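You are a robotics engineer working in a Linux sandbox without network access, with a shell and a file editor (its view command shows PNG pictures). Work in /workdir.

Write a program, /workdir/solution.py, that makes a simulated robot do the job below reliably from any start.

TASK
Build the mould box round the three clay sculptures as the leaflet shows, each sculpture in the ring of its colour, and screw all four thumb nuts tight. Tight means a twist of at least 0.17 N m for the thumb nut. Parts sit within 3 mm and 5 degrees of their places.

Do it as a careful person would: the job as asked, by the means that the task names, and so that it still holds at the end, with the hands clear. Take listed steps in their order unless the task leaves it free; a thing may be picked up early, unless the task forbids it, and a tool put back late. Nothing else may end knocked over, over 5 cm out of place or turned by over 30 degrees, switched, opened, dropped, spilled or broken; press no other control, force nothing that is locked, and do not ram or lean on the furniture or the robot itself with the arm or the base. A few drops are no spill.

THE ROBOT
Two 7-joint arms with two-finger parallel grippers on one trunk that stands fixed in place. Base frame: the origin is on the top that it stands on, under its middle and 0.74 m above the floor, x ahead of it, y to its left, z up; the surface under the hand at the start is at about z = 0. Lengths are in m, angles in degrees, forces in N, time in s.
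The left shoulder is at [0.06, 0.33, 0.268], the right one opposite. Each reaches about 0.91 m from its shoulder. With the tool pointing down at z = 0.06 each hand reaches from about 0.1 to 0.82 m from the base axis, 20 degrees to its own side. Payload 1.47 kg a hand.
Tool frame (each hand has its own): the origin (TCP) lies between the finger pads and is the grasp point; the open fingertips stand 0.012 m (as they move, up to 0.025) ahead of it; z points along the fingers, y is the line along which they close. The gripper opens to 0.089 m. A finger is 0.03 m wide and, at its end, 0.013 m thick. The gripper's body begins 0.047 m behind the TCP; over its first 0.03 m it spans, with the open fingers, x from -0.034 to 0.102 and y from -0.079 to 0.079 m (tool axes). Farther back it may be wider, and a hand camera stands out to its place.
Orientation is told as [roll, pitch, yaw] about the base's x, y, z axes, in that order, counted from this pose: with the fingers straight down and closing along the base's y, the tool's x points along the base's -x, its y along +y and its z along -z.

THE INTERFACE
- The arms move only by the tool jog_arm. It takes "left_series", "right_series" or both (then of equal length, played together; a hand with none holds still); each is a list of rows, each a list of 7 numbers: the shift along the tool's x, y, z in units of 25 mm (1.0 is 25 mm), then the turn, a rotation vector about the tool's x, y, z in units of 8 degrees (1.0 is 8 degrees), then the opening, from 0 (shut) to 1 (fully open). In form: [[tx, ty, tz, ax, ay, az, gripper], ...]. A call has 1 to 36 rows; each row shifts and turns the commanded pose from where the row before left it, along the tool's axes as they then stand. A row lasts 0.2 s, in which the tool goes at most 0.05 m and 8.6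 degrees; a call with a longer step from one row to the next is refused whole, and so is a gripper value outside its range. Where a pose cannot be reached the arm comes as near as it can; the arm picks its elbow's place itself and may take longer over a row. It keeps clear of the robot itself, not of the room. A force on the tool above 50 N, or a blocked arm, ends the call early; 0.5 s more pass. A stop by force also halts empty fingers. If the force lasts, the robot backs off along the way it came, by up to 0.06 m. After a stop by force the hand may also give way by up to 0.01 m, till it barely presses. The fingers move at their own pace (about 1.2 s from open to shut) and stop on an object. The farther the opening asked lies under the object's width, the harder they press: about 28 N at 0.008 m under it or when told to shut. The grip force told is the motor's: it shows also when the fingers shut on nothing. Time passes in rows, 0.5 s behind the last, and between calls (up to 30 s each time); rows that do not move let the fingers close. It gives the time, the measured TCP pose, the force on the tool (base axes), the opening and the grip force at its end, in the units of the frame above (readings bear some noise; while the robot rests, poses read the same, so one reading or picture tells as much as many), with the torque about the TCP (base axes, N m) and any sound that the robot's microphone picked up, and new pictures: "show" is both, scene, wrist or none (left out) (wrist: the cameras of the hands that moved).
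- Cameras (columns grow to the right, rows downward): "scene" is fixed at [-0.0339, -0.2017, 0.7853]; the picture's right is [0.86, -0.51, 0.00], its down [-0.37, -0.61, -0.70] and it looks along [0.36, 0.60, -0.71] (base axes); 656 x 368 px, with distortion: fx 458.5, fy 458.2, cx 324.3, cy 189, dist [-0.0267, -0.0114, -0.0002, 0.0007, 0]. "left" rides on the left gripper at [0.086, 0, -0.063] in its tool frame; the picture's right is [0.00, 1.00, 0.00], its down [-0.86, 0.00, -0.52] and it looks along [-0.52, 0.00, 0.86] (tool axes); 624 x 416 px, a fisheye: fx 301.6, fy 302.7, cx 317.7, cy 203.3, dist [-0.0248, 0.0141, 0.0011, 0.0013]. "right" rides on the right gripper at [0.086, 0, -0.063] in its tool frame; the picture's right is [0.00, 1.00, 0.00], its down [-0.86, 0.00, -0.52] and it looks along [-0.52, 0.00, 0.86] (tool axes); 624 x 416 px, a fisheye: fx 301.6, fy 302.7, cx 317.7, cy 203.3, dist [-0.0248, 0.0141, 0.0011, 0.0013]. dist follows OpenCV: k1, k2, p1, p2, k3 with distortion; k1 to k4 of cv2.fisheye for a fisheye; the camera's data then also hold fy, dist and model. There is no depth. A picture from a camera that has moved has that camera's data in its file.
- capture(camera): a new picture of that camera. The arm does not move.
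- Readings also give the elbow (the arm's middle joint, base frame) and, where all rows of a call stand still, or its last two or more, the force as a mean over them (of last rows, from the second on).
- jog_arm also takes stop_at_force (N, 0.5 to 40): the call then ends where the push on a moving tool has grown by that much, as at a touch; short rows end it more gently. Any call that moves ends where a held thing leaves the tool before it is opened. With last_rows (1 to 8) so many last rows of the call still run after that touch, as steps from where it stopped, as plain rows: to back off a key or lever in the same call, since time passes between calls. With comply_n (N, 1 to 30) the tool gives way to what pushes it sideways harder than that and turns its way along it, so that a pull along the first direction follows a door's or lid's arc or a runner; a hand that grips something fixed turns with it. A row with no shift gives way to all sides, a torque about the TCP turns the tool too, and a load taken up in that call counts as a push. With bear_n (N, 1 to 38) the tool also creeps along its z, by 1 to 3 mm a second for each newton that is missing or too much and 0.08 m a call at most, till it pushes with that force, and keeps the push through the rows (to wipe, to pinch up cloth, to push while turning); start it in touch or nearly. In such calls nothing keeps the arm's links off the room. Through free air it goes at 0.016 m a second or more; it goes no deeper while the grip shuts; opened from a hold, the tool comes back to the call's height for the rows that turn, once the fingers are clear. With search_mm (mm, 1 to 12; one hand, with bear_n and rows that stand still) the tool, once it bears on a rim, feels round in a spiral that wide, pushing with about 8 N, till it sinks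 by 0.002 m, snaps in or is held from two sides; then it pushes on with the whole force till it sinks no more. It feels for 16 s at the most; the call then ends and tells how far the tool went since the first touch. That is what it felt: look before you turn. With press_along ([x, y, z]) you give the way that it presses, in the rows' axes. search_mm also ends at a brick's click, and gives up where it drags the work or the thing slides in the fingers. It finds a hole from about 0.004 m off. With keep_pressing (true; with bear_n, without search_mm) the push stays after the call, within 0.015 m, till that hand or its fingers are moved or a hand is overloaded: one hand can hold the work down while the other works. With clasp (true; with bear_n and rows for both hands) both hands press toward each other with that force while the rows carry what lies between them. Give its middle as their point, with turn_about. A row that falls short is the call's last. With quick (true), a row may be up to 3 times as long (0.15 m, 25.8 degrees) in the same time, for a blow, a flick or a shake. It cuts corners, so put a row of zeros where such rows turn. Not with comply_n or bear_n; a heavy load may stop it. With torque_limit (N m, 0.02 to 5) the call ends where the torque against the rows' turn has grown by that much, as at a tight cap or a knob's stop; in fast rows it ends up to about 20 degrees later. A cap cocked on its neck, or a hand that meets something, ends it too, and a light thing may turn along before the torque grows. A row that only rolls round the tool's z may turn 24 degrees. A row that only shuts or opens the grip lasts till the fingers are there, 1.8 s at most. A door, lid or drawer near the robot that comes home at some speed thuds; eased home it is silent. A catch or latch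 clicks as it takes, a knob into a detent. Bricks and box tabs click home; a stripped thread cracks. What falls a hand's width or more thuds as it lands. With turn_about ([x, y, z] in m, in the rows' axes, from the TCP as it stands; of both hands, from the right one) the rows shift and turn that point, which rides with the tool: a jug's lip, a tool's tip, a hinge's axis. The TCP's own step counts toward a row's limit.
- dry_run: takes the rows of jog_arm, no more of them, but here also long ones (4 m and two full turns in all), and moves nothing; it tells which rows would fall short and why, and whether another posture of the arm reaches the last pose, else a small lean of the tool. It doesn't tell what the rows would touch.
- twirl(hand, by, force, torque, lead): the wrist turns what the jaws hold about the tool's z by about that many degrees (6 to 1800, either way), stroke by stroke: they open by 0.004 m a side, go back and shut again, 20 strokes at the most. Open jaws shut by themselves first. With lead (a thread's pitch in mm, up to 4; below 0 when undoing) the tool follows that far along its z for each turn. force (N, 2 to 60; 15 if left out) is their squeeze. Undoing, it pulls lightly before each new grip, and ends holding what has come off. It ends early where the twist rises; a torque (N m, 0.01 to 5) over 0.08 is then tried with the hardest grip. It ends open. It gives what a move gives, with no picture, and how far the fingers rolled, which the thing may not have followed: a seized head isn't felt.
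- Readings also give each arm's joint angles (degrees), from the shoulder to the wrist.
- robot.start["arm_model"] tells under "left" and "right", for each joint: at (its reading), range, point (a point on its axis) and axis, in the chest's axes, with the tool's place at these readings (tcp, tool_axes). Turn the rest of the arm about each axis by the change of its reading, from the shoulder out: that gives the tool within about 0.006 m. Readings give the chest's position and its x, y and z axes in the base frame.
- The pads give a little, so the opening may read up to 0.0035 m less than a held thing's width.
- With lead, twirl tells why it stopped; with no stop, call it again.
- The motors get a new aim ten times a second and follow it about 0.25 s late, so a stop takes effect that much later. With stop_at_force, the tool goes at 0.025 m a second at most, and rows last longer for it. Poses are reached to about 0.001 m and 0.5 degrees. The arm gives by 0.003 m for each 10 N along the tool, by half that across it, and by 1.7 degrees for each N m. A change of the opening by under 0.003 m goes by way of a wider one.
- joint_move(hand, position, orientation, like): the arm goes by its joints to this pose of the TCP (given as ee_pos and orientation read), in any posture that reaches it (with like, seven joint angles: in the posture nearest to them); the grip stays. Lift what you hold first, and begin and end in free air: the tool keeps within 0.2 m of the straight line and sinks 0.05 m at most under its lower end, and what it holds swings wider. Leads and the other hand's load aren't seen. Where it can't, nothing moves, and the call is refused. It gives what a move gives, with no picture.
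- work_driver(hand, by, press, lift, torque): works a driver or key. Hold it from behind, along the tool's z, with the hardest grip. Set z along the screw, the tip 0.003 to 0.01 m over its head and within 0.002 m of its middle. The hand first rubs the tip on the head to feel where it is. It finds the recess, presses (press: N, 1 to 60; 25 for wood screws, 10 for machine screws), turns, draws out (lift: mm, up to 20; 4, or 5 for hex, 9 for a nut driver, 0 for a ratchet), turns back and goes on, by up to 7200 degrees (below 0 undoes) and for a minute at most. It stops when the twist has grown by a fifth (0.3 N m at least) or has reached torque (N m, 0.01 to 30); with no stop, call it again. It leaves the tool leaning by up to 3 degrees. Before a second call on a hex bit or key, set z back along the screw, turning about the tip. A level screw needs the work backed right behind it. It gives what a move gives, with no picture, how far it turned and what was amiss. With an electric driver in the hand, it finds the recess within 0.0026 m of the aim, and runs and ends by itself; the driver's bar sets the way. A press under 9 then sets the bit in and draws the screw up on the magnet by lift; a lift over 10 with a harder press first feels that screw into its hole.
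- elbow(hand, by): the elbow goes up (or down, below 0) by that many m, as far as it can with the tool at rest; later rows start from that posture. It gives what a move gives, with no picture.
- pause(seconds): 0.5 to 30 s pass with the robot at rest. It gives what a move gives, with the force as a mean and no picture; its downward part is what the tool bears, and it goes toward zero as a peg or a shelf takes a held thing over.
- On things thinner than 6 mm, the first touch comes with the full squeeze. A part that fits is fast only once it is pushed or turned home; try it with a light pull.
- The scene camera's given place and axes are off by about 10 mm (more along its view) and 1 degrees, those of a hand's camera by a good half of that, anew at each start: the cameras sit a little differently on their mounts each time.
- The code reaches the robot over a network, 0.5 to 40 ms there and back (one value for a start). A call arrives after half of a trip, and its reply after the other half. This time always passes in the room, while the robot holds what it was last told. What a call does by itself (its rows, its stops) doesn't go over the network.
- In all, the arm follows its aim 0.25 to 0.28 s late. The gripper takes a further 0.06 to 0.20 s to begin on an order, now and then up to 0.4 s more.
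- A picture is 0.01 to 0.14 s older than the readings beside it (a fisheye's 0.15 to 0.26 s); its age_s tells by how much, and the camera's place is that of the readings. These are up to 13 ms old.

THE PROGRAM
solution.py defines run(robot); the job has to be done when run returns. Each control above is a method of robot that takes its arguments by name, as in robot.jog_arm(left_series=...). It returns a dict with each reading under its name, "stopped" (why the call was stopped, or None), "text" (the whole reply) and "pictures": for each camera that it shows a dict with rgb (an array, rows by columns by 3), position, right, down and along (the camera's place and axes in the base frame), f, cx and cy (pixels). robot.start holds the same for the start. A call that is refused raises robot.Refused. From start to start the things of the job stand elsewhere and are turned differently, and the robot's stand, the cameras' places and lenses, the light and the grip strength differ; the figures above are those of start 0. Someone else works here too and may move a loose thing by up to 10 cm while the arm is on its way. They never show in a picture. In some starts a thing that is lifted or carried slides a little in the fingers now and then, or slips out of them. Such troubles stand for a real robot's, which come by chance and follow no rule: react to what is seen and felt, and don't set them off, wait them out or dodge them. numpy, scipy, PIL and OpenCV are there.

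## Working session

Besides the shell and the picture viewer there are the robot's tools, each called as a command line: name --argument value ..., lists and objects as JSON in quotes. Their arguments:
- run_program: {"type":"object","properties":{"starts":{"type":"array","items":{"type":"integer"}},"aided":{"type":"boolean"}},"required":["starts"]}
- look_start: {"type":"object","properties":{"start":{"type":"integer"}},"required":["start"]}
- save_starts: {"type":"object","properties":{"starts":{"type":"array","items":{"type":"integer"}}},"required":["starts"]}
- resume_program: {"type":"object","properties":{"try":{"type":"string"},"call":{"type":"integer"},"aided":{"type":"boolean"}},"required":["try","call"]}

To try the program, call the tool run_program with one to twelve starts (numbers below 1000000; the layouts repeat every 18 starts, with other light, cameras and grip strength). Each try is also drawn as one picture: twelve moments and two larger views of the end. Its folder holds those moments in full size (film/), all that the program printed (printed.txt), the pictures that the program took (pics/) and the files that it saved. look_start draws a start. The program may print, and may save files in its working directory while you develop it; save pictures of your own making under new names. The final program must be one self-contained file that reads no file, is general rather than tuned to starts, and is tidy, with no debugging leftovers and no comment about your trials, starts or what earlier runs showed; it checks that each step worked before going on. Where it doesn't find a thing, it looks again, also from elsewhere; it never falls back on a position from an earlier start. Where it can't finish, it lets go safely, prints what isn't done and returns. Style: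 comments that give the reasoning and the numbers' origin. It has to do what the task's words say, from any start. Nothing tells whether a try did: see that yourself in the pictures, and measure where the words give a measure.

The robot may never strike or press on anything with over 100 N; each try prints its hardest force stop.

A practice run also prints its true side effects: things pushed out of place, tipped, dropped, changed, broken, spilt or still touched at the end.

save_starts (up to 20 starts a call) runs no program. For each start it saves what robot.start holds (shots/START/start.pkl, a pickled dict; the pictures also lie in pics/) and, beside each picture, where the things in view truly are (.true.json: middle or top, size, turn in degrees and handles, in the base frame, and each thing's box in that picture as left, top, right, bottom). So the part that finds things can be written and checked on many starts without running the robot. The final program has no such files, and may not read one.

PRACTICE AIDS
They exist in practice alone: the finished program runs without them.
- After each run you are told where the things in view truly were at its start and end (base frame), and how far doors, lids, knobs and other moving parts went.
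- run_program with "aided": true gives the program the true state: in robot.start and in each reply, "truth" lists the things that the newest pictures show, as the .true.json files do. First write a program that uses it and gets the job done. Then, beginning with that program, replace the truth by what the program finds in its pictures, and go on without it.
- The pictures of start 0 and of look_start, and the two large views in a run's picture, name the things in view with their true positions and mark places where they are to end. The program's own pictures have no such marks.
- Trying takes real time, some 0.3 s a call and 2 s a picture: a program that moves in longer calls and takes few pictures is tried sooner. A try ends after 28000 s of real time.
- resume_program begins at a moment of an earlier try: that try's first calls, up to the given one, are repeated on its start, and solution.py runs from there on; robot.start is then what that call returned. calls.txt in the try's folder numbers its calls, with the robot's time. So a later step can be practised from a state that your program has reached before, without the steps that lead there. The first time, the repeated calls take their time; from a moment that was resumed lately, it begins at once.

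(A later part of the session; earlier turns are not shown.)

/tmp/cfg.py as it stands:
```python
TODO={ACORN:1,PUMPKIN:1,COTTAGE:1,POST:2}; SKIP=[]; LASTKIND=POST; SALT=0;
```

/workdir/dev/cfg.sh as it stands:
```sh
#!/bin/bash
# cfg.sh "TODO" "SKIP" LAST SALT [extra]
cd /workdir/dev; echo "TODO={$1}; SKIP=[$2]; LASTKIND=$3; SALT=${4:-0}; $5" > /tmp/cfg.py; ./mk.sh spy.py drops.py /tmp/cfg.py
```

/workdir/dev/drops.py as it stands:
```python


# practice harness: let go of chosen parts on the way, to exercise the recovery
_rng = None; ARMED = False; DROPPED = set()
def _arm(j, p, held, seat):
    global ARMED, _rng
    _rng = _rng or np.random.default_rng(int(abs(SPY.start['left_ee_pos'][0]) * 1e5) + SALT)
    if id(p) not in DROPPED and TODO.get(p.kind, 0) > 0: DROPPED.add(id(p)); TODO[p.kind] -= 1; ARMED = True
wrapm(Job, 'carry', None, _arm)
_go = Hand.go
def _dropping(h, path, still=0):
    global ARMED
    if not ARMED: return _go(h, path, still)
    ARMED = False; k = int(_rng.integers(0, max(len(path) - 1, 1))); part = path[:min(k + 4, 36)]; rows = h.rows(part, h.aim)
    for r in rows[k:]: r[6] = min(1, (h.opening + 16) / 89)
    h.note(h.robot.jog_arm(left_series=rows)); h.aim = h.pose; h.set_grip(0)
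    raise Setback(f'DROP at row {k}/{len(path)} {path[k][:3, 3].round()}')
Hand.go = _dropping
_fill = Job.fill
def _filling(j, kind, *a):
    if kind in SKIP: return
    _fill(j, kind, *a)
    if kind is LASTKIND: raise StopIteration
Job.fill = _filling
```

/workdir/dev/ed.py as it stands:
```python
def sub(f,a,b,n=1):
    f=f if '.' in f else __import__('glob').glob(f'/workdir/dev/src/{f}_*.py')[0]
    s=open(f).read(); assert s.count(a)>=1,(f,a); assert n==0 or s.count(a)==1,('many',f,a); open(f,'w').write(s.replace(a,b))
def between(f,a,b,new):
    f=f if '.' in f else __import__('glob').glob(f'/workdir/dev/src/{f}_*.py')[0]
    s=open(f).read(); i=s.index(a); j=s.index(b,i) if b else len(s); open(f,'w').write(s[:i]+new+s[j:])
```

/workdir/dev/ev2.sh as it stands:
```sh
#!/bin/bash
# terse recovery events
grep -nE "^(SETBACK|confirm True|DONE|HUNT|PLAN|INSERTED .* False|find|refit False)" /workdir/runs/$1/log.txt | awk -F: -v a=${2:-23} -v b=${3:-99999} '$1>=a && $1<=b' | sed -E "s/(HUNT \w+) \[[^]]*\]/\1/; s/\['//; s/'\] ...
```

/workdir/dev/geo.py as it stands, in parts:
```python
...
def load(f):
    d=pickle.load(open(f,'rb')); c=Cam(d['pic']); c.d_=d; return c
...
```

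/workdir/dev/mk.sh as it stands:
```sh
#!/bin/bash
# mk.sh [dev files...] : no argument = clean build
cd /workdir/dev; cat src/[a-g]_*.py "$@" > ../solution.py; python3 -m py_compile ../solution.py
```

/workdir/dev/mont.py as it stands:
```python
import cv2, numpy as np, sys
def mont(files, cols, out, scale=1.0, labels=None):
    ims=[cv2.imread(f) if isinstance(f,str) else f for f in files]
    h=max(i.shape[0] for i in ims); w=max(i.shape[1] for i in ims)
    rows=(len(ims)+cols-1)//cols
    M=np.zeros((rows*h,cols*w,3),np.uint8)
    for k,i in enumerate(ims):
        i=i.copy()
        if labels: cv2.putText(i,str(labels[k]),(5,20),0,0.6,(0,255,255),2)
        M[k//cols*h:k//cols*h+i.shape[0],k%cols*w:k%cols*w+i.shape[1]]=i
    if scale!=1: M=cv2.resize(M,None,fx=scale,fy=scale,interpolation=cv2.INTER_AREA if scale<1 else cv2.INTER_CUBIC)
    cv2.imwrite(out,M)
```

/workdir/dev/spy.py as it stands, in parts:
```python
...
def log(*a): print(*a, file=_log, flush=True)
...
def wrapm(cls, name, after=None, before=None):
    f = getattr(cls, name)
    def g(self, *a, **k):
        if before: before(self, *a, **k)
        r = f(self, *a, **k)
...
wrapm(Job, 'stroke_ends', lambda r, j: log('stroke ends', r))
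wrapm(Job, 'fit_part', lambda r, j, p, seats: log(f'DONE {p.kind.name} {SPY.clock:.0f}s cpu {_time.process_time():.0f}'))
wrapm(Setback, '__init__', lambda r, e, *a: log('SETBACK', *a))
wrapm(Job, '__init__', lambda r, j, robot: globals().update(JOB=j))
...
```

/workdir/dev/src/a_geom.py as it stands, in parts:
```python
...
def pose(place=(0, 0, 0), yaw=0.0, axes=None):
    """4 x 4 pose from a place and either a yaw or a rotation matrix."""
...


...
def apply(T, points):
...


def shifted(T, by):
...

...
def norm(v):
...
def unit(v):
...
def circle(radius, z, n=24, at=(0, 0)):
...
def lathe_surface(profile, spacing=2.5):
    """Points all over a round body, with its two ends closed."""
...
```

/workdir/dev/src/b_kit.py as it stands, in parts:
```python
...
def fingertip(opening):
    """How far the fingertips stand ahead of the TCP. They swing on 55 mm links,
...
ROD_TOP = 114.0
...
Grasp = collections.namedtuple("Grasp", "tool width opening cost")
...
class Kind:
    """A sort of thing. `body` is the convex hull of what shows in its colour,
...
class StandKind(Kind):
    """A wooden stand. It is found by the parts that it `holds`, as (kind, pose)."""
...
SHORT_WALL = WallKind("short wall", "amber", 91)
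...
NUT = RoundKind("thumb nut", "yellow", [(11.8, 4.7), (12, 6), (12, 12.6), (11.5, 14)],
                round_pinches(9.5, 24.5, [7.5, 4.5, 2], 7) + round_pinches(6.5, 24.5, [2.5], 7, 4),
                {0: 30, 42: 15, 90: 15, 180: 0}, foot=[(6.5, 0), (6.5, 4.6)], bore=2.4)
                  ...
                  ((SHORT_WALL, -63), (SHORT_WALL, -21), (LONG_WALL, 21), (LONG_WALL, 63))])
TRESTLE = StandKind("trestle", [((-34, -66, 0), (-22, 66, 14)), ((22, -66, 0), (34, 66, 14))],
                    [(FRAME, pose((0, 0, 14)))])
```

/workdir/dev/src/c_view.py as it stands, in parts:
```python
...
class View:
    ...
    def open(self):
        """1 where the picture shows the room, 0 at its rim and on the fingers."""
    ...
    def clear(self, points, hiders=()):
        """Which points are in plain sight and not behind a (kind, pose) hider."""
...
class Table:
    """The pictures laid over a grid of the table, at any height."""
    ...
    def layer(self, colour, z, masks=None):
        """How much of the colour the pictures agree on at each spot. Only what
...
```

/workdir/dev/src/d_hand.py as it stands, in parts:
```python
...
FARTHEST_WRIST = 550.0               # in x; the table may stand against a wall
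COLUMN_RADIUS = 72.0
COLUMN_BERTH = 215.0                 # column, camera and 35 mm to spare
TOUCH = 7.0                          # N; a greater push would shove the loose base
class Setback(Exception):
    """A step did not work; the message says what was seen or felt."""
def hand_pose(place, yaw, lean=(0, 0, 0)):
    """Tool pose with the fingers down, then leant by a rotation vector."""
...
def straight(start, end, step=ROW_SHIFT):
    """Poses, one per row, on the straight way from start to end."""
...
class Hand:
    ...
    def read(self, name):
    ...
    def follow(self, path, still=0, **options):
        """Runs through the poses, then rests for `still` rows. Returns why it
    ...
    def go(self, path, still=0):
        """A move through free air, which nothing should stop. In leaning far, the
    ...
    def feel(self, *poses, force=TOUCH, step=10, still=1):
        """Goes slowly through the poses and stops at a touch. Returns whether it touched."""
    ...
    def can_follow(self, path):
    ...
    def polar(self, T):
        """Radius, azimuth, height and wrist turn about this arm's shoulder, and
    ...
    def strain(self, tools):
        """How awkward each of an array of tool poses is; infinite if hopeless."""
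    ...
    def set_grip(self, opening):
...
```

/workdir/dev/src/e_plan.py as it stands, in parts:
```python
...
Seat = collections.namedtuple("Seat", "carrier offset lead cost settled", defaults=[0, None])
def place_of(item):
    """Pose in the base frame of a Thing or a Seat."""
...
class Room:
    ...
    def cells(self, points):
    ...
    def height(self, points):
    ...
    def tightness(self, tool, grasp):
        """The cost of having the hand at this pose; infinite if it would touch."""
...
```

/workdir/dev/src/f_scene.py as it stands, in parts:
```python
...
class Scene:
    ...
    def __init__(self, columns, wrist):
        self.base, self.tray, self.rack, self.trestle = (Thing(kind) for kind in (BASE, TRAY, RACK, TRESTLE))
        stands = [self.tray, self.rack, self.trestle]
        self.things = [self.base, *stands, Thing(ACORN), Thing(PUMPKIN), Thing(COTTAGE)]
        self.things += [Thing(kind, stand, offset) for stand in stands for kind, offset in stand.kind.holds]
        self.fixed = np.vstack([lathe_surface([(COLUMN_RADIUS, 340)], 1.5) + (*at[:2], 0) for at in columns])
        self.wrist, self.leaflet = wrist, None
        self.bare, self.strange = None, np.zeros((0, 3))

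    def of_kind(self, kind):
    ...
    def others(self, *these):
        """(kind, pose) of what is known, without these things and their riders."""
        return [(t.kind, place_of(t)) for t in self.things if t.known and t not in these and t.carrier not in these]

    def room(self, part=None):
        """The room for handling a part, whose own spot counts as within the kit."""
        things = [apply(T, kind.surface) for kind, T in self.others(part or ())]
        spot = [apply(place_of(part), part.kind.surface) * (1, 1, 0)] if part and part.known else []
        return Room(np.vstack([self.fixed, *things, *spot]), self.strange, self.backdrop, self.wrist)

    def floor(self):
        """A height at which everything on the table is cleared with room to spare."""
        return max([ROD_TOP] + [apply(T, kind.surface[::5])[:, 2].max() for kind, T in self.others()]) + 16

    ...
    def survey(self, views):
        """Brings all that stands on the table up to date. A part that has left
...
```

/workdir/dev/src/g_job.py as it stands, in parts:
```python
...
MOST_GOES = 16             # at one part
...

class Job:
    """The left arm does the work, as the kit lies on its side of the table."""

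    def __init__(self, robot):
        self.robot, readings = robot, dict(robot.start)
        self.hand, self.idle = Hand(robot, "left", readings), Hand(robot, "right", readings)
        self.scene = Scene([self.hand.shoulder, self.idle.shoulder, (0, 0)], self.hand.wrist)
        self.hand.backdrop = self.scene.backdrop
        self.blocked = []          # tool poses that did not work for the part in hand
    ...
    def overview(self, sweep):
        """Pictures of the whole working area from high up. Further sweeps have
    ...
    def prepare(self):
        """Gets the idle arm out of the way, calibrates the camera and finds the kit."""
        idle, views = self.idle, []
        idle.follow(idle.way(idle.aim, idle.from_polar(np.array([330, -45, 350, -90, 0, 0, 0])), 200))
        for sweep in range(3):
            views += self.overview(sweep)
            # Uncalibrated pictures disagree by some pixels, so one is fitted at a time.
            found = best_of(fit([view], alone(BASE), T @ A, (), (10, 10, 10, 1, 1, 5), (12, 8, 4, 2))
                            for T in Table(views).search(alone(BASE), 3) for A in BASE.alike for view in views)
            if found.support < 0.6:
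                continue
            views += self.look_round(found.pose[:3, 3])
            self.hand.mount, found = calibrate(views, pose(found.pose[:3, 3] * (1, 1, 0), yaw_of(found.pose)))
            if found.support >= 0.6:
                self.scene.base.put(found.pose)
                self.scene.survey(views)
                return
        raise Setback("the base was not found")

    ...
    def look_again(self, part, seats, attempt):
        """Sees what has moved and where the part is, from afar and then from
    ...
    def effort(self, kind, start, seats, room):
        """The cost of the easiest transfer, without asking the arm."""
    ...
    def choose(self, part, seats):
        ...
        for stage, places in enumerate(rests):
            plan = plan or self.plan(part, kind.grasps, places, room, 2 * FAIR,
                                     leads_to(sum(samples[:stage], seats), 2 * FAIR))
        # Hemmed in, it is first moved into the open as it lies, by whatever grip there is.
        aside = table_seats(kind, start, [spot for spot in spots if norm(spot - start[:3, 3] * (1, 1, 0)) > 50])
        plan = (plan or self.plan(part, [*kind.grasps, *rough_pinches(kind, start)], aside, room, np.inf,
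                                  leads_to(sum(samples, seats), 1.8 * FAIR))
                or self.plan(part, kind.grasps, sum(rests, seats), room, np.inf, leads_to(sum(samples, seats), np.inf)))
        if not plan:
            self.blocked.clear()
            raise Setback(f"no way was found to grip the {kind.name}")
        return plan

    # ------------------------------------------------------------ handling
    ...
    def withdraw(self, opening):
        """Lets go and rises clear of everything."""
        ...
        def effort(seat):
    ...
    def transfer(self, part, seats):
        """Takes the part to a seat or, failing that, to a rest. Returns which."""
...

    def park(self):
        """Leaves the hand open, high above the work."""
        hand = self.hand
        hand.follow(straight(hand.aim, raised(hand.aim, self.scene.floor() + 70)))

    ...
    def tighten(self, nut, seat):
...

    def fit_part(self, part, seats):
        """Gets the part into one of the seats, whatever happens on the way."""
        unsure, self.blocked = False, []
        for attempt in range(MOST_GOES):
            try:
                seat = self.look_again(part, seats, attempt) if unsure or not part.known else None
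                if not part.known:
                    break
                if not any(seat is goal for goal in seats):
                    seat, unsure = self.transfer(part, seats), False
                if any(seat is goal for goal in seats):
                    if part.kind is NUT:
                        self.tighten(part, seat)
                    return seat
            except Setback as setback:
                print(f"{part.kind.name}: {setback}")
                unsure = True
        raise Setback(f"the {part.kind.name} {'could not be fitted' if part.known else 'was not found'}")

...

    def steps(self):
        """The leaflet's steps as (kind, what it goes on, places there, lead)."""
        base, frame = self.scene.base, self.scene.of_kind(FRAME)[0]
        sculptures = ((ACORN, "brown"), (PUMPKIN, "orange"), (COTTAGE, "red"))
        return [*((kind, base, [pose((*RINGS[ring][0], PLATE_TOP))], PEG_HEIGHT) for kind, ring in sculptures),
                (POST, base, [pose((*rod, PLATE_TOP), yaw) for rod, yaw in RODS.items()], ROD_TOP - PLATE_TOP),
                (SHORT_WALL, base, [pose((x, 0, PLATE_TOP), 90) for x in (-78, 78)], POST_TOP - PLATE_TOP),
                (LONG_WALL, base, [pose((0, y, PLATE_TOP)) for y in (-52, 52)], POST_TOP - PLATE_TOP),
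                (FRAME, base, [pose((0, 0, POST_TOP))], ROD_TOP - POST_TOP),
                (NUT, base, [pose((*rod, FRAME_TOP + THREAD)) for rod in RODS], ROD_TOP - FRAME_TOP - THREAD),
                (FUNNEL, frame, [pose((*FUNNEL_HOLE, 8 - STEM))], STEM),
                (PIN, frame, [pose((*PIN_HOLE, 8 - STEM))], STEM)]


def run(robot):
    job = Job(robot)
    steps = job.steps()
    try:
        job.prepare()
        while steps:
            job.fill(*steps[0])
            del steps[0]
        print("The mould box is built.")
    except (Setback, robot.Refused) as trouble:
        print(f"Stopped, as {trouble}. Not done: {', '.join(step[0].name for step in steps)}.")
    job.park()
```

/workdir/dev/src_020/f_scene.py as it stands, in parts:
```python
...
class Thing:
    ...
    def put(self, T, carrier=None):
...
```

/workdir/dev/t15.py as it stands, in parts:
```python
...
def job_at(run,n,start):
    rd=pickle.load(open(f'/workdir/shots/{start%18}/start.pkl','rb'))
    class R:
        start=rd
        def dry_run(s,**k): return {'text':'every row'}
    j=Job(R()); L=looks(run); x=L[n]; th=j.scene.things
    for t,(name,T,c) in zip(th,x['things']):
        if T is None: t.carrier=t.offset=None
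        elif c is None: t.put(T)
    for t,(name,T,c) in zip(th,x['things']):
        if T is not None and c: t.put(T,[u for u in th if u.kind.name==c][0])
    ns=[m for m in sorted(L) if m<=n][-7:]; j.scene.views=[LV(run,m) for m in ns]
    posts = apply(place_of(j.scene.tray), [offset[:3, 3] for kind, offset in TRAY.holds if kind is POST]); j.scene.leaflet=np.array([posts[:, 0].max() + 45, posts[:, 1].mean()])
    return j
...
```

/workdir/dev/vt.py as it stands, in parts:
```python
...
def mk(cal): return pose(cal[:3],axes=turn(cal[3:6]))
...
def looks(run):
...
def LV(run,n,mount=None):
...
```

View /workdir/v/a.png

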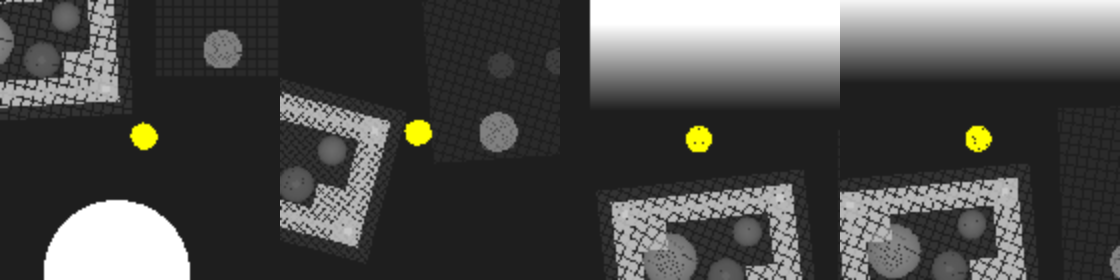

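```bash
cd /workdir/dev; sed -i 's/k = int(_rng.integers(0, max(len(path) - 1, 1)))/k = int(_rng.integers(0, max(min(len(path) - 1, 15), 1)))/' drops.py; ./cfg.sh "SHORT_WALL:1,LONG_WALL:1" "ACORN,PUMPKIN,COTTAGE" LONG_WALL 1
```

```text
(no output)
```

run_program --starts '[0,5]' --aided true

```text
start 0: the program ran to its end; ended at 445 s after 310 calls; force stops 0; side effects: none; picture: runs/021_start0/film.png
truly, at the start (base frame, m): mould box base middle [0.265, 0.44, 0.057], turned -92.0 degrees; clay cottage middle [0.208, 0.282, 0.028], turned -103.0 degrees; clay pumpkin middle [0.102, 0.194, 0.017], turned -81.0 degrees; clay acorn middle [0.168, 0.142, 0.019], turned -71.0 degrees; corner post middle [0.447, 0.272, 0.048], turned -99.0 degrees; corner post middle [0.439, 0.221, 0.048], turned -99.0 degrees; corner post middle [0.431, 0.169, 0.048], turned -99.0 degrees; corner post middle [0.422, 0.118, 0.048], turned -99.0 degrees; short wall middle [0.113, 0.708, 0.045], turned -119.0 degrees; short wall middle [0.15, 0.688, 0.045], turned -119.0 degrees; long wall middle [0.187, 0.668, 0.045], turned -119.0 degrees; long wall middle [0.223, 0.648, 0.045], turned -119.0 degrees; clamp frame middle [0.428, 0.682, 0.018], turned -106.0 degrees; pouring funnel middle [0.312, 0.25, 0.039], turned -99.0 degrees; depth pin middle [0.299, 0.171, 0.031], turned -99.0 degrees; thumb nut middle [0.386, 0.288, 0.015], turned -99.0 degrees
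truly, at the end (base frame, m): mould box base middle [0.265, 0.44, 0.057], turned -92.0 degrees; clay cottage middle [0.208, 0.282, 0.028], turned -103.0 degrees; clay pumpkin middle [0.102, 0.194, 0.017], turned -81.0 degrees; clay acorn middle [0.168, 0.142, 0.019], turned -71.0 degrees; corner post middle [0.215, 0.52, 0.054], turned -90.0 degrees; corner post middle [0.319, 0.517, 0.054], turned 179.0 degrees; corner post middle [0.21, 0.364, 0.054], turned -2.0 degrees; corner post middle [0.314, 0.361, 0.054], turned 86.0 degrees; short wall middle [0.262, 0.363, 0.054], turned 179.0 degrees; short wall middle [0.267, 0.519, 0.054], turned 178.0 degrees; long wall middle [0.213, 0.441, 0.054], turned -92.0 degrees; long wall middle [0.316, 0.439, 0.054], turned -92.0 degrees; clamp frame middle [0.428, 0.682, 0.018], turned -106.0 degrees; pouring funnel middle [0.312, 0.25, 0.039], turned -99.0 degrees; depth pin middle [0.299, 0.172, 0.031], turned -99.0 degrees; thumb nut middle [0.386, 0.288, 0.015], turned -99.0 degrees
short wall: DROP at row 4/22 [150. 688. 212.]
long wall: DROP at row 3/19 [225. 647. 190.]
test over

start 5: the program ran to its end; ended at 742 s after 455 calls; force stops 0; side effects: none; picture: runs/021_start5/film.png
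truly, at the start (base frame, m): mould box base middle [0.252, 0.437, 0.057], turned -105.0 degrees; clay cottage middle [0.137, 0.259, 0.028], turned -84.0 degrees; clay pumpkin middle [0.152, 0.192, 0.017], turned -91.0 degrees; clay acorn middle [0.075, 0.194, 0.019], turned -102.0 degrees; corner post middle [0.407, 0.277, 0.048], turned -86.0 degrees; corner post middle [0.411, 0.225, 0.048], turned -86.0 degrees; corner post middle [0.414, 0.173, 0.048], turned -86.0 degrees; corner post middle [0.418, 0.122, 0.048], turned -86.0 degrees; short wall middle [0.125, 0.672, 0.045], turned -73.0 degrees; short wall middle [0.165, 0.684, 0.045], turned -73.0 degrees; long wall middle [0.205, 0.696, 0.045], turned -73.0 degrees; long wall middle [0.246, 0.709, 0.045], turned -73.0 degrees; clamp frame middle [0.434, 0.708, 0.018], turned -57.0 degrees; pouring funnel middle [0.281, 0.225, 0.039], turned -86.0 degrees; depth pin middle [0.286, 0.145, 0.031], turned -86.0 degrees; thumb nut middle [0.344, 0.279, 0.015], turned -86.0 degrees
truly, at the end (base frame, m): mould box base middle [0.252, 0.437, 0.057], turned -105.0 degrees; clay cottage middle [0.137, 0.259, 0.028], turned -84.0 degrees; clay pumpkin middle [0.152, 0.192, 0.017], turned -91.0 degrees; clay acorn middle [0.075, 0.194, 0.019], turned -102.0 degrees; corner post middle [0.222, 0.525, 0.054], turned -105.0 degrees; corner post middle [0.322, 0.499, 0.054], turned 165.0 degrees; corner post middle [0.183, 0.374, 0.054], turned -15.0 degrees; corner post middle [0.283, 0.348, 0.054], turned 75.0 degrees; short wall middle [0.099, 0.667, 0.019], turned -82.0 degrees; short wall middle [0.165, 0.684, 0.045], turned -73.0 degrees; long wall middle [0.205, 0.696, 0.045], turned -73.0 degrees; long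 wall middle [0.245, 0.709, 0.045], turned -73.0 degrees; clamp frame middle [0.434, 0.708, 0.018], turned -57.0 degrees; pouring funnel middle [0.28, 0.225, 0.039], turned -86.0 degrees; depth pin middle [0.286, 0.145, 0.031], turned -86.0 degrees; thumb nut middle [0.348, 0.223, 0.015], turned -86.0 degrees
short wall: DROP at row 9/36 [149. 665. 232.]
short wall: no way was found to grip the short wall
short wall: no way was found to grip the short wall
short wall: no way was found to grip the short wall
short wall: no way was found to grip the short wall
short wall: no way was found to grip the short wall
short wall: no way was found to grip the short wall
short wall: no way was found to grip the short wall
short wall: no way was found to grip the short wall
short wall: no way was found to grip the short wall
short wall: no way was found to grip the short wall
short wall: no way was found to grip the short wall
short wall: no way was found to grip the short wall
short wall: no way was found to grip the short wall
short wall: no way was found to grip the short wall
short wall: no way was found to grip the short wall
Stopped, as the short wall could not be fitted. Not done: short wall, long wall, clamp frame, thumb nut, funnel, depth pin.
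```

```bash
cd /workdir/dev; ./ev2.sh 021_start0 | tail -22; ./ev2.sh 021_start5 | sed -n '9,17p'; grep -n "dry" ../runs/021_start5/log.txt | head -5 | cut -c1-250; cat t8.py t10.py; grep -n capture ../runs/021_start5/log.txt | sed -n '28,36p' | tr '\n' ' '
```

```text
135:DONE corner post 146s
136:PLAN corner post cost 9.1 goal [404 -24 83 -256 7 2] [155 13 89 -195 2 7]
178:confirm True 0.91/293 off [-0.4 -0.1 0.2]
179:DONE corner post 194s
180:PLAN short wall cost 0.8 goal [369 76 88 -194 0 0] [280 42 97 -224 0 0]
197:!! DROP at row 4/22 [150 688 212]
215:confirm True 0.60/84 off [1.2 0 -2.2]
232:PLAN short wall cost 0.8 goal [370 76 88 -195 0 0] [279 42 97 -224 0 0]
270:confirm True 0.59/160 off [-0.2 -0.1 -0.3]
271:DONE short wall 274s
272:PLAN short wall cost 2.4 goal [382 82 88 -201 0 0] [204 9 97 -191 0 0]
313:confirm True 0.45/158 off [-0.2 -0.8 0.1]
314:DONE short wall 311s
315:PLAN long wall cost 0.8 goal [357 63 88 -181 0 0] [278 23 97 -115 0 0]
330:!! DROP at row 3/19 [225 647 190]
348:confirm True 0.56/109 off [2.1 -0.7 -0.7]
365:PLAN long wall cost 0.8 goal [358 62 88 -180 0 0] [278 23 97 -115 0 0]
400:confirm True 0.97/227 off [-0.2 0 -0.5]
401:DONE long wall 396s
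402:PLAN long wall cost 3.4 goal [363 69 88 -188 1 7] [190 37 97 -128 -6 5]
433:confirm True 0.98/217 off [-0.4 0.1 -0.9]
434:DONE long wall 445s
130:DONE corner post 144s
131:PLAN corner post cost 13.6 goal [389 -24 88 -242 13 7] [133 19 94 -213 8 13]
167:confirm True 0.89/322 off [0.5 -0.2 0.4]
168:DONE corner post 181s
169:PLAN short wall cost 1.4 goal [348 79 88 -152 0 0] [279 41 97 -235 0 0]
182:!! DROP at row 9/36 [149 665 232]
201:HUNT True short wall [100.7 667.4 17.7] t 72.3 | err [1.7 0.4 -1.3] t 110
214:refit False 0.00/108 acorn [74.9 194.3 19.1] t 0.0 | err [-0.1 0.3 0.1] t 0
221:HUNT True short wall [98.9 667.3 18.3] t 69.3 | err [-0.1 0.3 -0.7] t 110
from vt import *
import sys
run=sys.argv[1]; ims=[]
for a in sys.argv[2:]:
    n,name=a.split(':'); v=LV(run,int(n)); kind=globals()[name]; T=true(v,kind,v.tool[:3,3]); m=apply(T,kind.middle); h=min(int(kind.size*.5/v.pixel_size(m)),170)
    hid=[(k,P) for k,P in v.things if not (k is kind and norm(apply(P,k.middle)-m)<15)]
    ims.append(cv2.resize(draw(v,[(alone(kind),T,hid)],max(2,260//h),(m,h)),(520,520),interpolation=cv2.INTER_AREA))
mont(ims,3,'../v/a.png')
from vt import *
import sys
# raw crops: run n:x,y,z,half ...
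run=sys.argv[1]; ims=[]
for a in sys.argv[2:]:
    n,p=a.split(':'); v=LV(run,int(n)); *m,r=map(float,p.split(',')); m=np.array(m); h=max(int(r/v.pixel_size(m)),8)
    ims.append(cv2.resize(draw(v,[],max(2,160//h),(m,h)),(300,300),interpolation=cv2.INTER_AREA))
mont(ims,5,'../v/a.png')
171:  #130 capture 186:  #142 capture 188:  #145 capture 190:  #148 capture 203:  #151 capture 205:  #154 capture 207:  #157 capture 209:  #160 capture 224:  #163 capture 
```

```bash
cd /workdir/dev; python3 t10.py 021_start5 151:99,667,19,130 154:99,667,19,130 157:99,667,19,130 160:99,667,19,130 148:75,194,19,130; sed -n 200,222p ../runs/021_start5/log.txt | cut -c1-150 | grep -v "^  #"; python3 - <<'E'
from vt import *
v=LV('021_start5',160); print([t for t in v.truth if t['name']=='short wall'])
E
```

```text
confirm False 0.00/74 off [ 1.5 -1.6 -1.4] short wall [124.9 671.8  45. ] yaw -72.8 tilt 0.0 | err [25.9  4.8 26. ] yaw -82.0 tilt 110
HUNT True ['0.99/75', '1.00/87', '0.99/75', '1.00/87'] short wall [100.7 667.4  17.7] yaw 97.1 tilt 72.3 | err [ 1.7  0.4 -1.3] yaw -82.0 tilt 110
refit True 0.84/2077 base [251.7 436.9  57. ] yaw -104.6 tilt 0.0 | err [-0.3 -0.1 -0. ] yaw -105.0 tilt 0
refit True 0.80/450 tray [347.2 196.   15. ] yaw -85.7 tilt 0.0
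refit True 0.82/1322 rack [184.9 690.3   8.5] yaw -73.0 tilt 0.0
refit True 0.85/1077 trestle [433.1 708.2   7. ] yaw -57.3 tilt 0.0
refit False 0.00/108 acorn [ 74.9 194.3  19.1] yaw 8.0 tilt 0.0 | err [-0.1  0.3  0.1] yaw -102.0 tilt 0
refit True 0.50/127 pumpkin [151.5 192.3  16.7] yaw 2.4 tilt 0.0 | err [-0.5  0.3 -0.3] yaw -91.0 tilt 0
refit True 0.81/255 cottage [137.2 259.2  27.5] yaw 0.1 tilt 0.0 | err [ 0.2  0.2 -0.5] yaw -84.0 tilt 0
refit True 0.69/700 short wall [ 99.5 667.3  17.7] yaw 97.6 tilt 72.3 | err [ 0.5  0.3 -1.3] yaw -82.0 tilt 110
confirm False 0.00/169 off [0. 0. 0.] short wall [271.4 512.4  54. ] yaw -14.6 tilt 0.0 | err [ 106.4 -171.6    9. ] yaw -73.0 tilt 0
confirm False 0.00/94 off [0. 0. 0.] short wall [232.1 361.5  54. ] yaw -14.6 tilt 0.0 | err [  67.1 -322.5    9. ] yaw -73.0 tilt 0
confirm False 0.08/470 off [-1.4 -2.9 -6.5] short wall [124.7 671.9  45. ] yaw -73.0 tilt 0.0 | err [25.7  4.9 26. ] yaw -82.0 tilt 110
HUNT True ['0.85/692', '0.85/784', '0.85/784', '0.85/692'] short wall [ 98.9 667.3  18.3] yaw 98.0 tilt 69.3 | err [-0.1  0.3 -0.7] yaw -82.0 tilt 110
SETBACK no way was found to grip the short wall
[{'name': 'short wall', 'centre': [0.099, 0.667, 0.019], 'size': [0.091, 0.005, 0.08], 'yaw': -82.0, 'tilt': 110, 'foot_top_z': [0.0, 0.037]}, {'name': 'short wall', 'centre': [0.165, 0.684, 0.045], 'size': [0.091, 0.005, 0.08], 'yaw': -73.0, 'tilt': 0, 'foot_top_z': [0.005, 0.085]}]
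```

View /workdir/v/a.png

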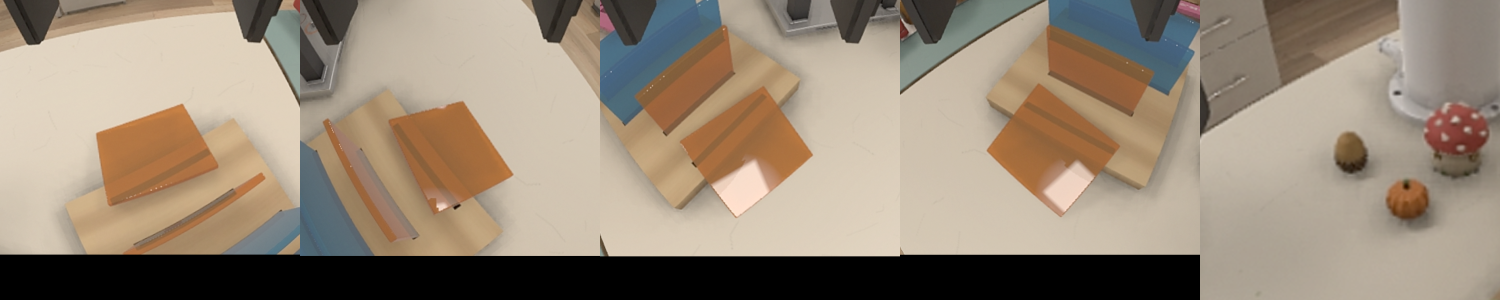

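```bash
cd /workdir/dev; cat > e7.py <<'E'
from ed import *
# columns hide things
sub('b','''TRESTLE = StandKind(''','''COLUMN = Kind("column", None, *[lathe_surface([(72, 340)], 1.5)] * 2, blocks=[((-60, -60, 0), (60, 60, 340))])
TRESTLE = StandKind(''')
s=open('src/b_kit.py').read(); i=s.index('COLUMN = Kind'); j=s.index('TRESTLE = StandKind'); line=s[i:j]
open('src/b_kit.py','w').write((s[:i]+s[j:]).rstrip('\n')+'\n# The robot\'s own: one under each shoulder and one under the scene camera.\n'+line)
sub('d','COLUMN_RADIUS = 72.0\n','')
sub('f','''        self.fixed = np.vstack([lathe_surface([(COLUMN_RADIUS, 340)], 1.5) + (*at[:2], 0) for at in columns])
''','''        self.columns = [(COLUMN, pose((*at[:2], 0))) for at in columns]
''')
sub('f','''        return [(t.kind, place_of(t)) for t in self.things if t.known and t not in these and t.carrier not in these]''','''        return self.columns + [(t.kind, place_of(t)) for t in self.things
                               if t.known and t not in these and t.carrier not in these]''')
sub('f','np.vstack([self.fixed, *things, *spot])','np.vstack(things + spot)')
sub('f','''        return max([ROD_TOP] + [apply(T, kind.surface[::5])[:, 2].max() for kind, T in self.others()]) + 16''','''        tops = [apply(T, kind.surface[::5])[:, 2].max() for kind, T in self.others() if kind is not COLUMN]
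        return max([ROD_TOP] + tops) + 16''')
# drag
open('src/e_plan.py','a').write('''

def drags(hand, room, kind, T):
    """(tool pose, shift) for drawing a part that lies at T into the open with
    the shut fingertips on top of it, the best first."""
    points, found = apply(T, kind.surface[::3]), []
    crowding = cv2.GaussianBlur(np.minimum(room.grown[3], 90), (0, 0), 30 / room.CELL)

    def snags(shift):
        return np.mean(points[:, 2] + 2 < room.height(points + shift))

    shifts = [shift for shift in [*circle(45, 0), *circle(90, 0)]
              if max(snags(share * shift) for share in np.linspace(0, 1, 12)) < snags(0) + 0.01]
    shut = Grasp(None, 0, 0, 0)
    for shift in sorted(shifts, key=lambda shift: crowding[room.cells(points + shift)].mean())[:6]:
        for spot in points[::len(points) // 24]:
            top = points[norm((points - spot)[:, :2]) < 18, 2].max()
            if top < points[:, 2].max() - 30:
                continue
            askew = abs(np.cross(unit(shift), spot - points.mean(0))[2])
            for yaw in range(0, 360, 30):
                tool = hand_pose((*spot[:2], top + fingertip(0)), yaw)
                cost = crowding[room.cells(points + shift)].mean() + askew / 3 + hand.strain(tool) + sum(
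                    room.tightness(shifted(tool, share * shift), shut) for share in (0, 0.5, 1))
                if np.isfinite(cost):
                    found.append((cost, tool, shift))
    return [drag[1:] for drag in sorted(found, key=lambda drag: drag[0])]
''')
sub('g','''        if not plan:
            self.blocked.clear()
            raise Setback(f"no way was found to grip the {kind.name}")
        return plan
''','''        if not plan:
            self.blocked.clear()
            raise HemmedIn(f"no way was found to grip the {kind.name}")
        return plan
''')
sub('g','''class Job:''','''class HemmedIn(Setback):
    """There is no room to grip a part where it lies."""


class Job:''')
sub('g','''    def park(self):''','''    def drag(self, part, attempt):
        """Draws a part that cannot be gripped into the open, if there is a way."""
        hand, floor = self.hand, self.scene.floor()
        options = drags(hand, self.scene.room(part), part.kind, place_of(part))
        for tool, shift in options[attempt * len(options) // (3 * MOST_GOES)::5][:12]:
            way = hand.way(hand.aim, shifted(tool, 15 * Z), floor)
            if hand.can_follow(way + straight(tool, shifted(tool, shift))):
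                hand.set_grip(0)
                hand.go(way)
                if hand.feel(shifted(tool, -8 * Z), force=2, step=3):
                    hand.follow(straight(hand.aim, shifted(hand.aim, shift), 5), bear_n=2.5, stop_at_force=TOUCH)
                return self.withdraw(0)

    def park(self):''')
between('g','    def fit_part(self','    def steps(self','''    def fit_part(self, part, seats, may_wait):
        """Gets the part into one of the seats, whatever happens on the way, and
        returns that seat. Returns None if it is hemmed in and may wait."""
        unsure, hemmed_in, self.blocked = False, False, []
        for attempt in range(MOST_GOES):
            try:
                if hemmed_in:
                    hemmed_in = False
                    self.drag(part, attempt)
                seat = self.look_again(part, seats, attempt) if unsure or not part.known else None
                if not part.known:
                    raise Lost(f"the {part.kind.name} was not found")
                if not any(seat is goal for goal in seats):
                    seat, unsure = self.transfer(part, seats), False
                if any(seat is goal for goal in seats):
                    if part.kind is NUT:
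                        self.tighten(part, seat)
                    return seat
            except Setback as setback:
                print(f"{part.kind.name}: {setback}")
                unsure, hemmed_in = True, isinstance(setback, HemmedIn)
                if hemmed_in and may_wait:
                    return None
        raise Lost(f"the {part.kind.name} could not be fitted")

    def fill(self, kind, carrier, places, lead):
        """Puts a part of this kind in each of the places, the easiest first. One
        that is hemmed in waits till the others are out of its way."""
        waiting, put_off = self.scene.of_kind(kind), []
        seats = [Seat(carrier, T @ A, lead) for T in places for A in kind.same]

        def rank(part):
            return part in put_off, not part.known or self.effort(kind, place_of(part), seats, self.scene.room(part))

        while waiting:
            part = min(waiting, key=rank)
            seat = self.fit_part(part, seats, len(waiting) > 1 and part not in put_off)
            if seat is None:
                put_off.append(part)
                continue
            waiting.remove(part)
            taken = apply(seat.offset, kind.middle)
            seats = [other for other in seats if norm(apply(other.offset, kind.middle) - taken) > 10]

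''')
sub('g','''class HemmedIn(Setback):''','''class Lost(Exception):
    """The job cannot be finished."""


class HemmedIn(Setback):''')
sub('g','raise Setback("the base was not found")','raise Lost("the base was not found")')
sub('g','except (Setback, robot.Refused) as','except (Lost, Setback, robot.Refused) as')
sub('spy.py',"lambda r, j, p, seats: log(f'DONE","lambda r, j, p, seats, *a: log(f'DONE {r is not None}")
sub('spy.py',"wrapm(Setback,","_drags = drags\ndef drags(*a):\n    r = _drags(*a); log('PLAN drags', len(r), r and (r[0][0][:3, 3], r[0][1])); return r\nwrapm(Setback,")
sub('t15.py','''j.scene.views=[LV(run,m) for m in ns]''','''vs=[LV(run,m) for m in ns]; j.scene.bare=(Table(vs).layer("bare", 0) > 0.6).ravel()''')
E
python3 e7.py; cat > t18.py <<'E'
from t15 import *
j=job_at('021_start5',163,5); part=j.scene.of_kind(SHORT_WALL)[0]; room=j.scene.room(part); t=time.time()
d=drags(j.hand,room,part.kind,place_of(part)); print(len(d),time.time()-t); print(*[(j.hand.polar(a).round(),a[:3,3].round(),b.round()) for a,b in d[:40:8]],sep='\n')
E
python3 t18.py
```

```text
1156 1.4881625175476074
(array([ 349.,   83.,   55., -173.,    0.,    0.,    0.]), array([105., 677.,  55.]), array([-45., -78.,   0.]))
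(array([ 349.,   83.,   55., -233.,    0.,    0.,    0.]), array([105., 677.,  55.]), array([-45., -78.,   0.]))
(array([349.,  83.,  55., -83.,   0.,   0.,   0.]), array([105., 677.,  55.]), array([-45., -78.,   0.]))
(array([ 347.,   81.,   57., -201.,    0.,    0.,    0.]), array([112., 673.,  57.]), array([-64., -64.,   0.]))
(array([ 349.,   83.,   55., -203.,    0.,    0.,    0.]), array([105., 677.,  55.]), array([-78., -45.,   0.]))
```

```bash
cd /workdir/dev; cat > e7.py <<'E'
from ed import *
sub('e','cv2.GaussianBlur(np.minimum(room.grown[3], 90), (0, 0), 30 / room.CELL)','cv2.GaussianBlur(np.clip(room.grown[3], 60 * room.strange, 90), (0, 0), 30 / room.CELL)')
sub('g','''            return part in put_off, not part.known or self.effort(kind, place_of(part), seats, self.scene.room(part))''','''            return part in put_off, part.known and self.effort(kind, place_of(part), seats, self.scene.room(part))''')
E
python3 e7.py; cat > res.py <<'E'
# res.py run call : writes /tmp/state.py that restores the scene as of the first look after that call
from vt import *
import sys
run,n=sys.argv[1],int(sys.argv[2]); L=looks(run); x=L[min(m for m in L if m>=n)]
rd=pickle.load(open(f'/workdir/shots/{int(run.split("start")[1])%18}/start.pkl','rb'))
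th=[(a,None if T is None else T.tolist(),c) for a,T,c in x['things']]
open('/tmp/state.py','w').write(f'''
_STATE={th!r}; _MOUNT={x['mount'].tolist()!r}; _TCP={x['tool'][:3,3].tolist()!r}
_RD={ {k:(rd[k].tolist() if hasattr(rd[k],'tolist') else rd[k]) for k in ('arm_model','chest position')}!r}
'''+'''
_init=Job.__init__
def _init2(j,robot):
    robot.start={**_RD,**robot.start}; _init(j,robot)
Job.__init__=_init2
def _prep(j):
    sc=j.scene; j.hand.mount=np.array(_MOUNT)
    for t,(name,T,c) in zip(sc.things,_STATE):
        t.carrier=t.offset=None
        if T is None: t.last_seen=np.array(_TCP)*(1,1,0)
        elif c is None: t.put(np.array(T))
    for level in (0,1):
        for t,(name,T,c) in zip(sc.things,_STATE):
            if T is not None and c and (c=='clamp frame')==level: t.put(np.array(T),[u for u in sc.things if u.kind.name==c][0])
    j.hand.set_grip(60); j.park(); sc.survey(j.overview(0))
Job.prepare=_prep
_fill2=Job.fill
def _fill3(j,kind,carrier,places,lead):
    done=[t for t in j.scene.of_kind(kind) if t.carrier is carrier]
    places=[T for T in places if all(norm(apply(T,kind.middle)-apply(t.offset,kind.middle))>10 for t in done)]
    of=j.scene.of_kind; j.scene.of_kind=lambda k:[t for t in of(k) if t not in done]
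    try: _fill2(j,kind,carrier,places,lead)
    finally: del j.scene.of_kind
Job.fill=_fill3
''')
E
cat > rs.sh <<'E'
#!/bin/bash
# rs.sh run call "TODO" "SKIP" LAST SALT
cd /workdir/dev; python3 res.py $1 $2; echo "TODO={$3}; SKIP=[$4]; LASTKIND=$5; SALT=${6:-0}" > /tmp/cfg.py; ./mk.sh spy.py drops.py /tmp/cfg.py /tmp/state.py
E
chmod +x rs.sh; sed -n 178,186p ../runs/021_start5/log.txt | cut -c1-100; sed -n '137,141p' ../runs/021_start5/calls.txt | cut -c1-100; ./rs.sh 021_start5 140 "LONG_WALL:2" "ACORN,PUMPKIN,COTTAGE" LONG_WALL 2
```

```text
  #134 191s jog_a L2 stop_a=14.0 p[124.  671.5 107.4] o[  0.    0.  -72.9] F[ 0.3  0.3 -0.7] T0.01 w
     miss [-0.1 -0.3 -0.2] [ 0.  0. -0.]
  #136 194s jog_a L13 p[167.1 658.1 233.4] o[   0.3    0.  -101.5] F[-0.7 -0.2 -1.1] T-0.03 w20.8  {
  #137 195s jog_a L1 p[167.2 658.2 232.4] o[   0.3    0.  -101.5] F[0.2 0.3 0. ] T-0.04 w0.0  
SETBACK DROP at row 9/36 [149. 665. 232.]
  #138 197s jog_a L1 p[167.2 658.2 232.4] o[   0.3    0.  -101.5] F[ 0.  -0.1 -0.2] T0.0 w20.9  
  #139 198s jog_a L3 p[167.4 658.3 252.9] o[   0.3    0.1 -101.5] F[ 0.2 -0.2  0.7] T0.01 w20.9  
  #141 200s jog_a L7 p[287.9 654.  274.9] o[  -0.4    0.1 -125. ] F[0.4 0.  0.1] T0.03 w88.7  
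  #142 capture
137 195.4 s jog_arm
138 196.6 s jog_arm
139 197.7 s jog_arm
140 197.7 s dry_run
141 199.7 s jog_arm
```

resume_program --try "021_start5" --call 139 --aided true

```text
start 5: the program ran to its end; ended at 1547 s after 891 calls; force stops 0; side effects: none; picture: runs/022_start5/film.png
truly, at the start (base frame, m): mould box base middle [0.252, 0.437, 0.057], turned -105.0 degrees; clay cottage middle [0.137, 0.259, 0.028], turned -84.0 degrees; clay pumpkin middle [0.152, 0.192, 0.017], turned -91.0 degrees; clay acorn middle [0.075, 0.194, 0.019], turned -102.0 degrees; corner post middle [0.407, 0.277, 0.048], turned -86.0 degrees; corner post middle [0.411, 0.225, 0.048], turned -86.0 degrees; corner post middle [0.414, 0.173, 0.048], turned -86.0 degrees; corner post middle [0.418, 0.122, 0.048], turned -86.0 degrees; short wall middle [0.125, 0.672, 0.045], turned -73.0 degrees; short wall middle [0.165, 0.684, 0.045], turned -73.0 degrees; long wall middle [0.205, 0.696, 0.045], turned -73.0 degrees; long wall middle [0.246, 0.709, 0.045], turned -73.0 degrees; clamp frame middle [0.434, 0.708, 0.018], turned -57.0 degrees; pouring funnel middle [0.281, 0.225, 0.039], turned -86.0 degrees; depth pin middle [0.286, 0.145, 0.031], turned -86.0 degrees; thumb nut middle [0.344, 0.279, 0.015], turned -86.0 degrees
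truly, at the end (base frame, m): mould box base middle [0.252, 0.437, 0.057], turned -105.0 degrees; clay cottage middle [0.137, 0.259, 0.028], turned -84.0 degrees; clay pumpkin middle [0.152, 0.192, 0.017], turned -91.0 degrees; clay acorn middle [0.075, 0.194, 0.019], turned -102.0 degrees; corner post middle [0.221, 0.526, 0.054], turned -105.0 degrees; corner post middle [0.322, 0.499, 0.054], turned 163.0 degrees; corner post middle [0.182, 0.374, 0.054], turned -15.0 degrees; corner post middle [0.283, 0.348, 0.054], turned 77.0 degrees; short wall middle [0.232, 0.361, 0.054], turned 165.0 degrees; short wall middle [0.272, 0.513, 0.054], turned 166.0 degrees; long wall middle [0.376, 0.568, 0.003], turned -56.0 degrees; long wall middle [0.174, -0.113, 0.02], turned -150.0 degrees; clamp frame middle [0.454, 0.72, 0.018], turned -58.0 degrees; pouring funnel middle [0.281, 0.225, 0.039], turned -86.0 degrees; depth pin middle [0.286, 0.145, 0.031], turned -86.0 degrees; thumb nut middle [0.344, 0.279, 0.015], turned -86.0 degrees
short wall: no way was found to grip the short wall
short wall: the short wall is not seen to sit as it should
short wall: no way was found to grip the short wall
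short wall: the short wall is not seen to sit as it should
short wall: the short wall is not seen to sit as it should
long wall: DROP at row 9/22 [272. 641. 233.]
long wall: no way was found to grip the long wall
long wall: DROP at row 3/22 [242. 708. 191.]
long wall: the long wall is not seen to sit as it should
long wall: no way was found to grip the long wall
long wall: no way was found to grip the long wall
long wall: no way was found to grip the long wall
long wall: no way was found to grip the long wall
long wall: no way was found to grip the long wall
long wall: no way was found to grip the long wall
long wall: no way was found to grip the long wall
long wall: no way was found to grip the long wall
long wall: no way was found to grip the long wall
long wall: no way was found to grip the long wall
long wall: no way was found to grip the long wall
long wall: no way was found to grip the long wall
long wall: no way was found to grip the long wall
long wall: no way was found to grip the long wall
long wall: no way was found to grip the long wall
long wall: no way was found to grip the long wall
solution.py:1109: RuntimeWarning: invalid value encountered in arcsin
  out, beside = angle(z, outward, -Z), np.degrees(np.arcsin(np.abs(np.cross(outward, z)[..., 2])))
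long wall: no way was found to grip the long wall
Stopped, as the long wall could not be fitted. Not done: long wall, clamp frame, thumb nut, funnel, depth pin.
```

```bash
cd /workdir/dev; W=135 ./ev2.sh 022_start5 1 | grep -v "refit False" | head -60
```

```text
32:HUNT True short wall [104.8 669.9 19.5] t 70.1 | err [0.8 -0.1 -0.5] t 112
52:HUNT True short wall [103.3 669.8 20.2] t 67.5 | err [-0.7 -0.2 0.2] t 112
53:!! no way was found to grip the short wall
54:DONE False short wall 233s
55:PLAN short wall cost 1.5 goal [369 74 88 -146 0 0] [279 41 97 -235 0 0]
93:!! the short wall unseen
108:confirm True 0.83/64 off [-0.3 -0.8 -0.4]
129:HUNT True short wall [266.2 510.5 53.2] t 3.0 | err [-5.8 -1.5 -0.8] t 0
130:PLAN short wall cost 2.7 goal [276 41 96 -236 -1 3] [279 41 97 -235 0 0]
167:confirm True 0.86/186 off [-0.5 -1.1 -0 ]
168:DONE True short wall 359s
169:!! no way was found to grip the short wall
170:PLAN drags 1626 (array([119.9 , 679.64, 62.2 ]), array([-38.97, -22.5 , 0 ]))
194:HUNT True short wall [97 668.9 18.2] t 71.2 | err [-1 -0.1 0.2] t 108
214:HUNT True short wall [96.9 668.6 18.2] t 71.2 | err [-1.1 -0.4 0.2] t 108
215:PLAN short wall cost 52.5 REST tilt 90 [372 85 36 -174 -19 0] [493 -84 79 -216 -48 -67]
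265:!! the short wall unseen
288:HUNT True short wall [104.2 -176 46.1] t 90.4 | err [0.2 0 1.1] t 90
306:HUNT True short wall [104 -176 45.6] t 90.7 | err [0 0 0.6] t 90
318:PLAN short wall cost 4.8 REST tilt 90 [492 -88 58 -301 0 -1] [468 -82 58 -218 0 0]
348:confirm True 0.73/299 off [0.3 0.1 -0.4]
349:PLAN short wall cost 30.0 REST tilt 180 [414 -76 74 -224 -47 -49] [374 81 87 -154 -10 20]
396:confirm True 0.92/273 off [0.6 -0.5 -0.2]
397:PLAN short wall cost 7.5 goal [348 79 88 -152 -4 7] [177 10 97 -205 3 7]
433:!! the short wall unseen
447:confirm True 0.73/93 off [0.3 -0.1 0.4]
463:confirm True 0.57/508 off [-0.3 0.2 -0.4]
464:DONE True short wall 652s
465:PLAN long wall cost 1.1 goal [394 68 88 -141 0 0] [259 21 97 -126 0 0]
480:!! DROP at row 9/22 [272 641 233]
499:HUNT True long wall [342.7 674.1 14 ] t 71.2 | err [-0.3 0.1 -0 ] t 72
519:HUNT True long wall [342.6 674 14.1] t 71.1 | err [-0.4 -0 0.1] t 72
520:!! no way was found to grip the long wall
521:DONE False long wall 697s
522:PLAN long wall cost 1.1 goal [419 64 88 -137 0 0] [259 21 97 -126 0 0]
541:!! DROP at row 3/22 [242 708 191]
562:HUNT True long wall [271 719.1 21.1] t 86.1 | err [-1 0.1 -0.9] t 94
584:HUNT True long wall [271.2 719.2 21.2] t 94.1 | err [-0.8 0.2 -0.8] t 94
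585:PLAN long wall cost 29.9 REST tilt 90 [484 67 35 -135 -2 8] [484 -84 131 -246 -75 -34]
628:!! the long wall unseen
653:HUNT True long wall [173.1 -114.1 20.1] t 90.1 | err [-0.9 -1.1 0.1] t 90
676:HUNT True long wall [173 -113.6 19.9] t 89.9 | err [-1 -0.6 -0.1] t 90
677:!! no way was found to grip the long wall
678:DONE False long wall 845s
679:!! no way was found to grip the long wall
680:PLAN drags 1321 (array([344.29, 686.19, 49.75]), array([-0., -45.,]))
706:HUNT True long wall [352 628.3 2 ] t 90.2 | err [-1 0.3 -1 ] t 90
728:HUNT True long wall [352.1 628 2.2] t 89.9 | err [-0.9 0 -0.8] t 90
729:!! no way was found to grip the long wall
730:PLAN drags 902 (array([337.26, 653.64, 28.94]), array([22.5 , -38.97, 0 ]))
756:HUNT True long wall [343.3 644.4 1.9] t 90.1 | err [-0.7 0.4 -1.1] t 90
778:HUNT True long wall [343.2 644.1 2.2] t 90.0 | err [-0.8 0.1 -0.8] t 90
779:!! no way was found to grip the long wall
780:PLAN drags 659 (array([330.62, 688.74, 28.93]), array([11.65, -43.47, 0 ]))
806:HUNT True long wall [345.2 642.2 2 ] t 90.0 | err [-0.8 0.2 -1 ] t 90
828:HUNT True long wall [345.2 642.1 2.1] t 90.2 | err [-0.8 0.1 -0.9] t 90
829:!! no way was found to grip the long wall
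830:PLAN drags 904 (array([330.47, 667.84, 28.83]), array([22.5 , -38.97, 0 ]))
856:HUNT True long wall [365.7 624.5 1.9] t 89.9 | err [-0.3 0.5 -1.1] t 90
878:HUNT True long wall [365.7 624.3 2.2] t 90.1 | err [-0.3 0.3 -0.8] t 90
```

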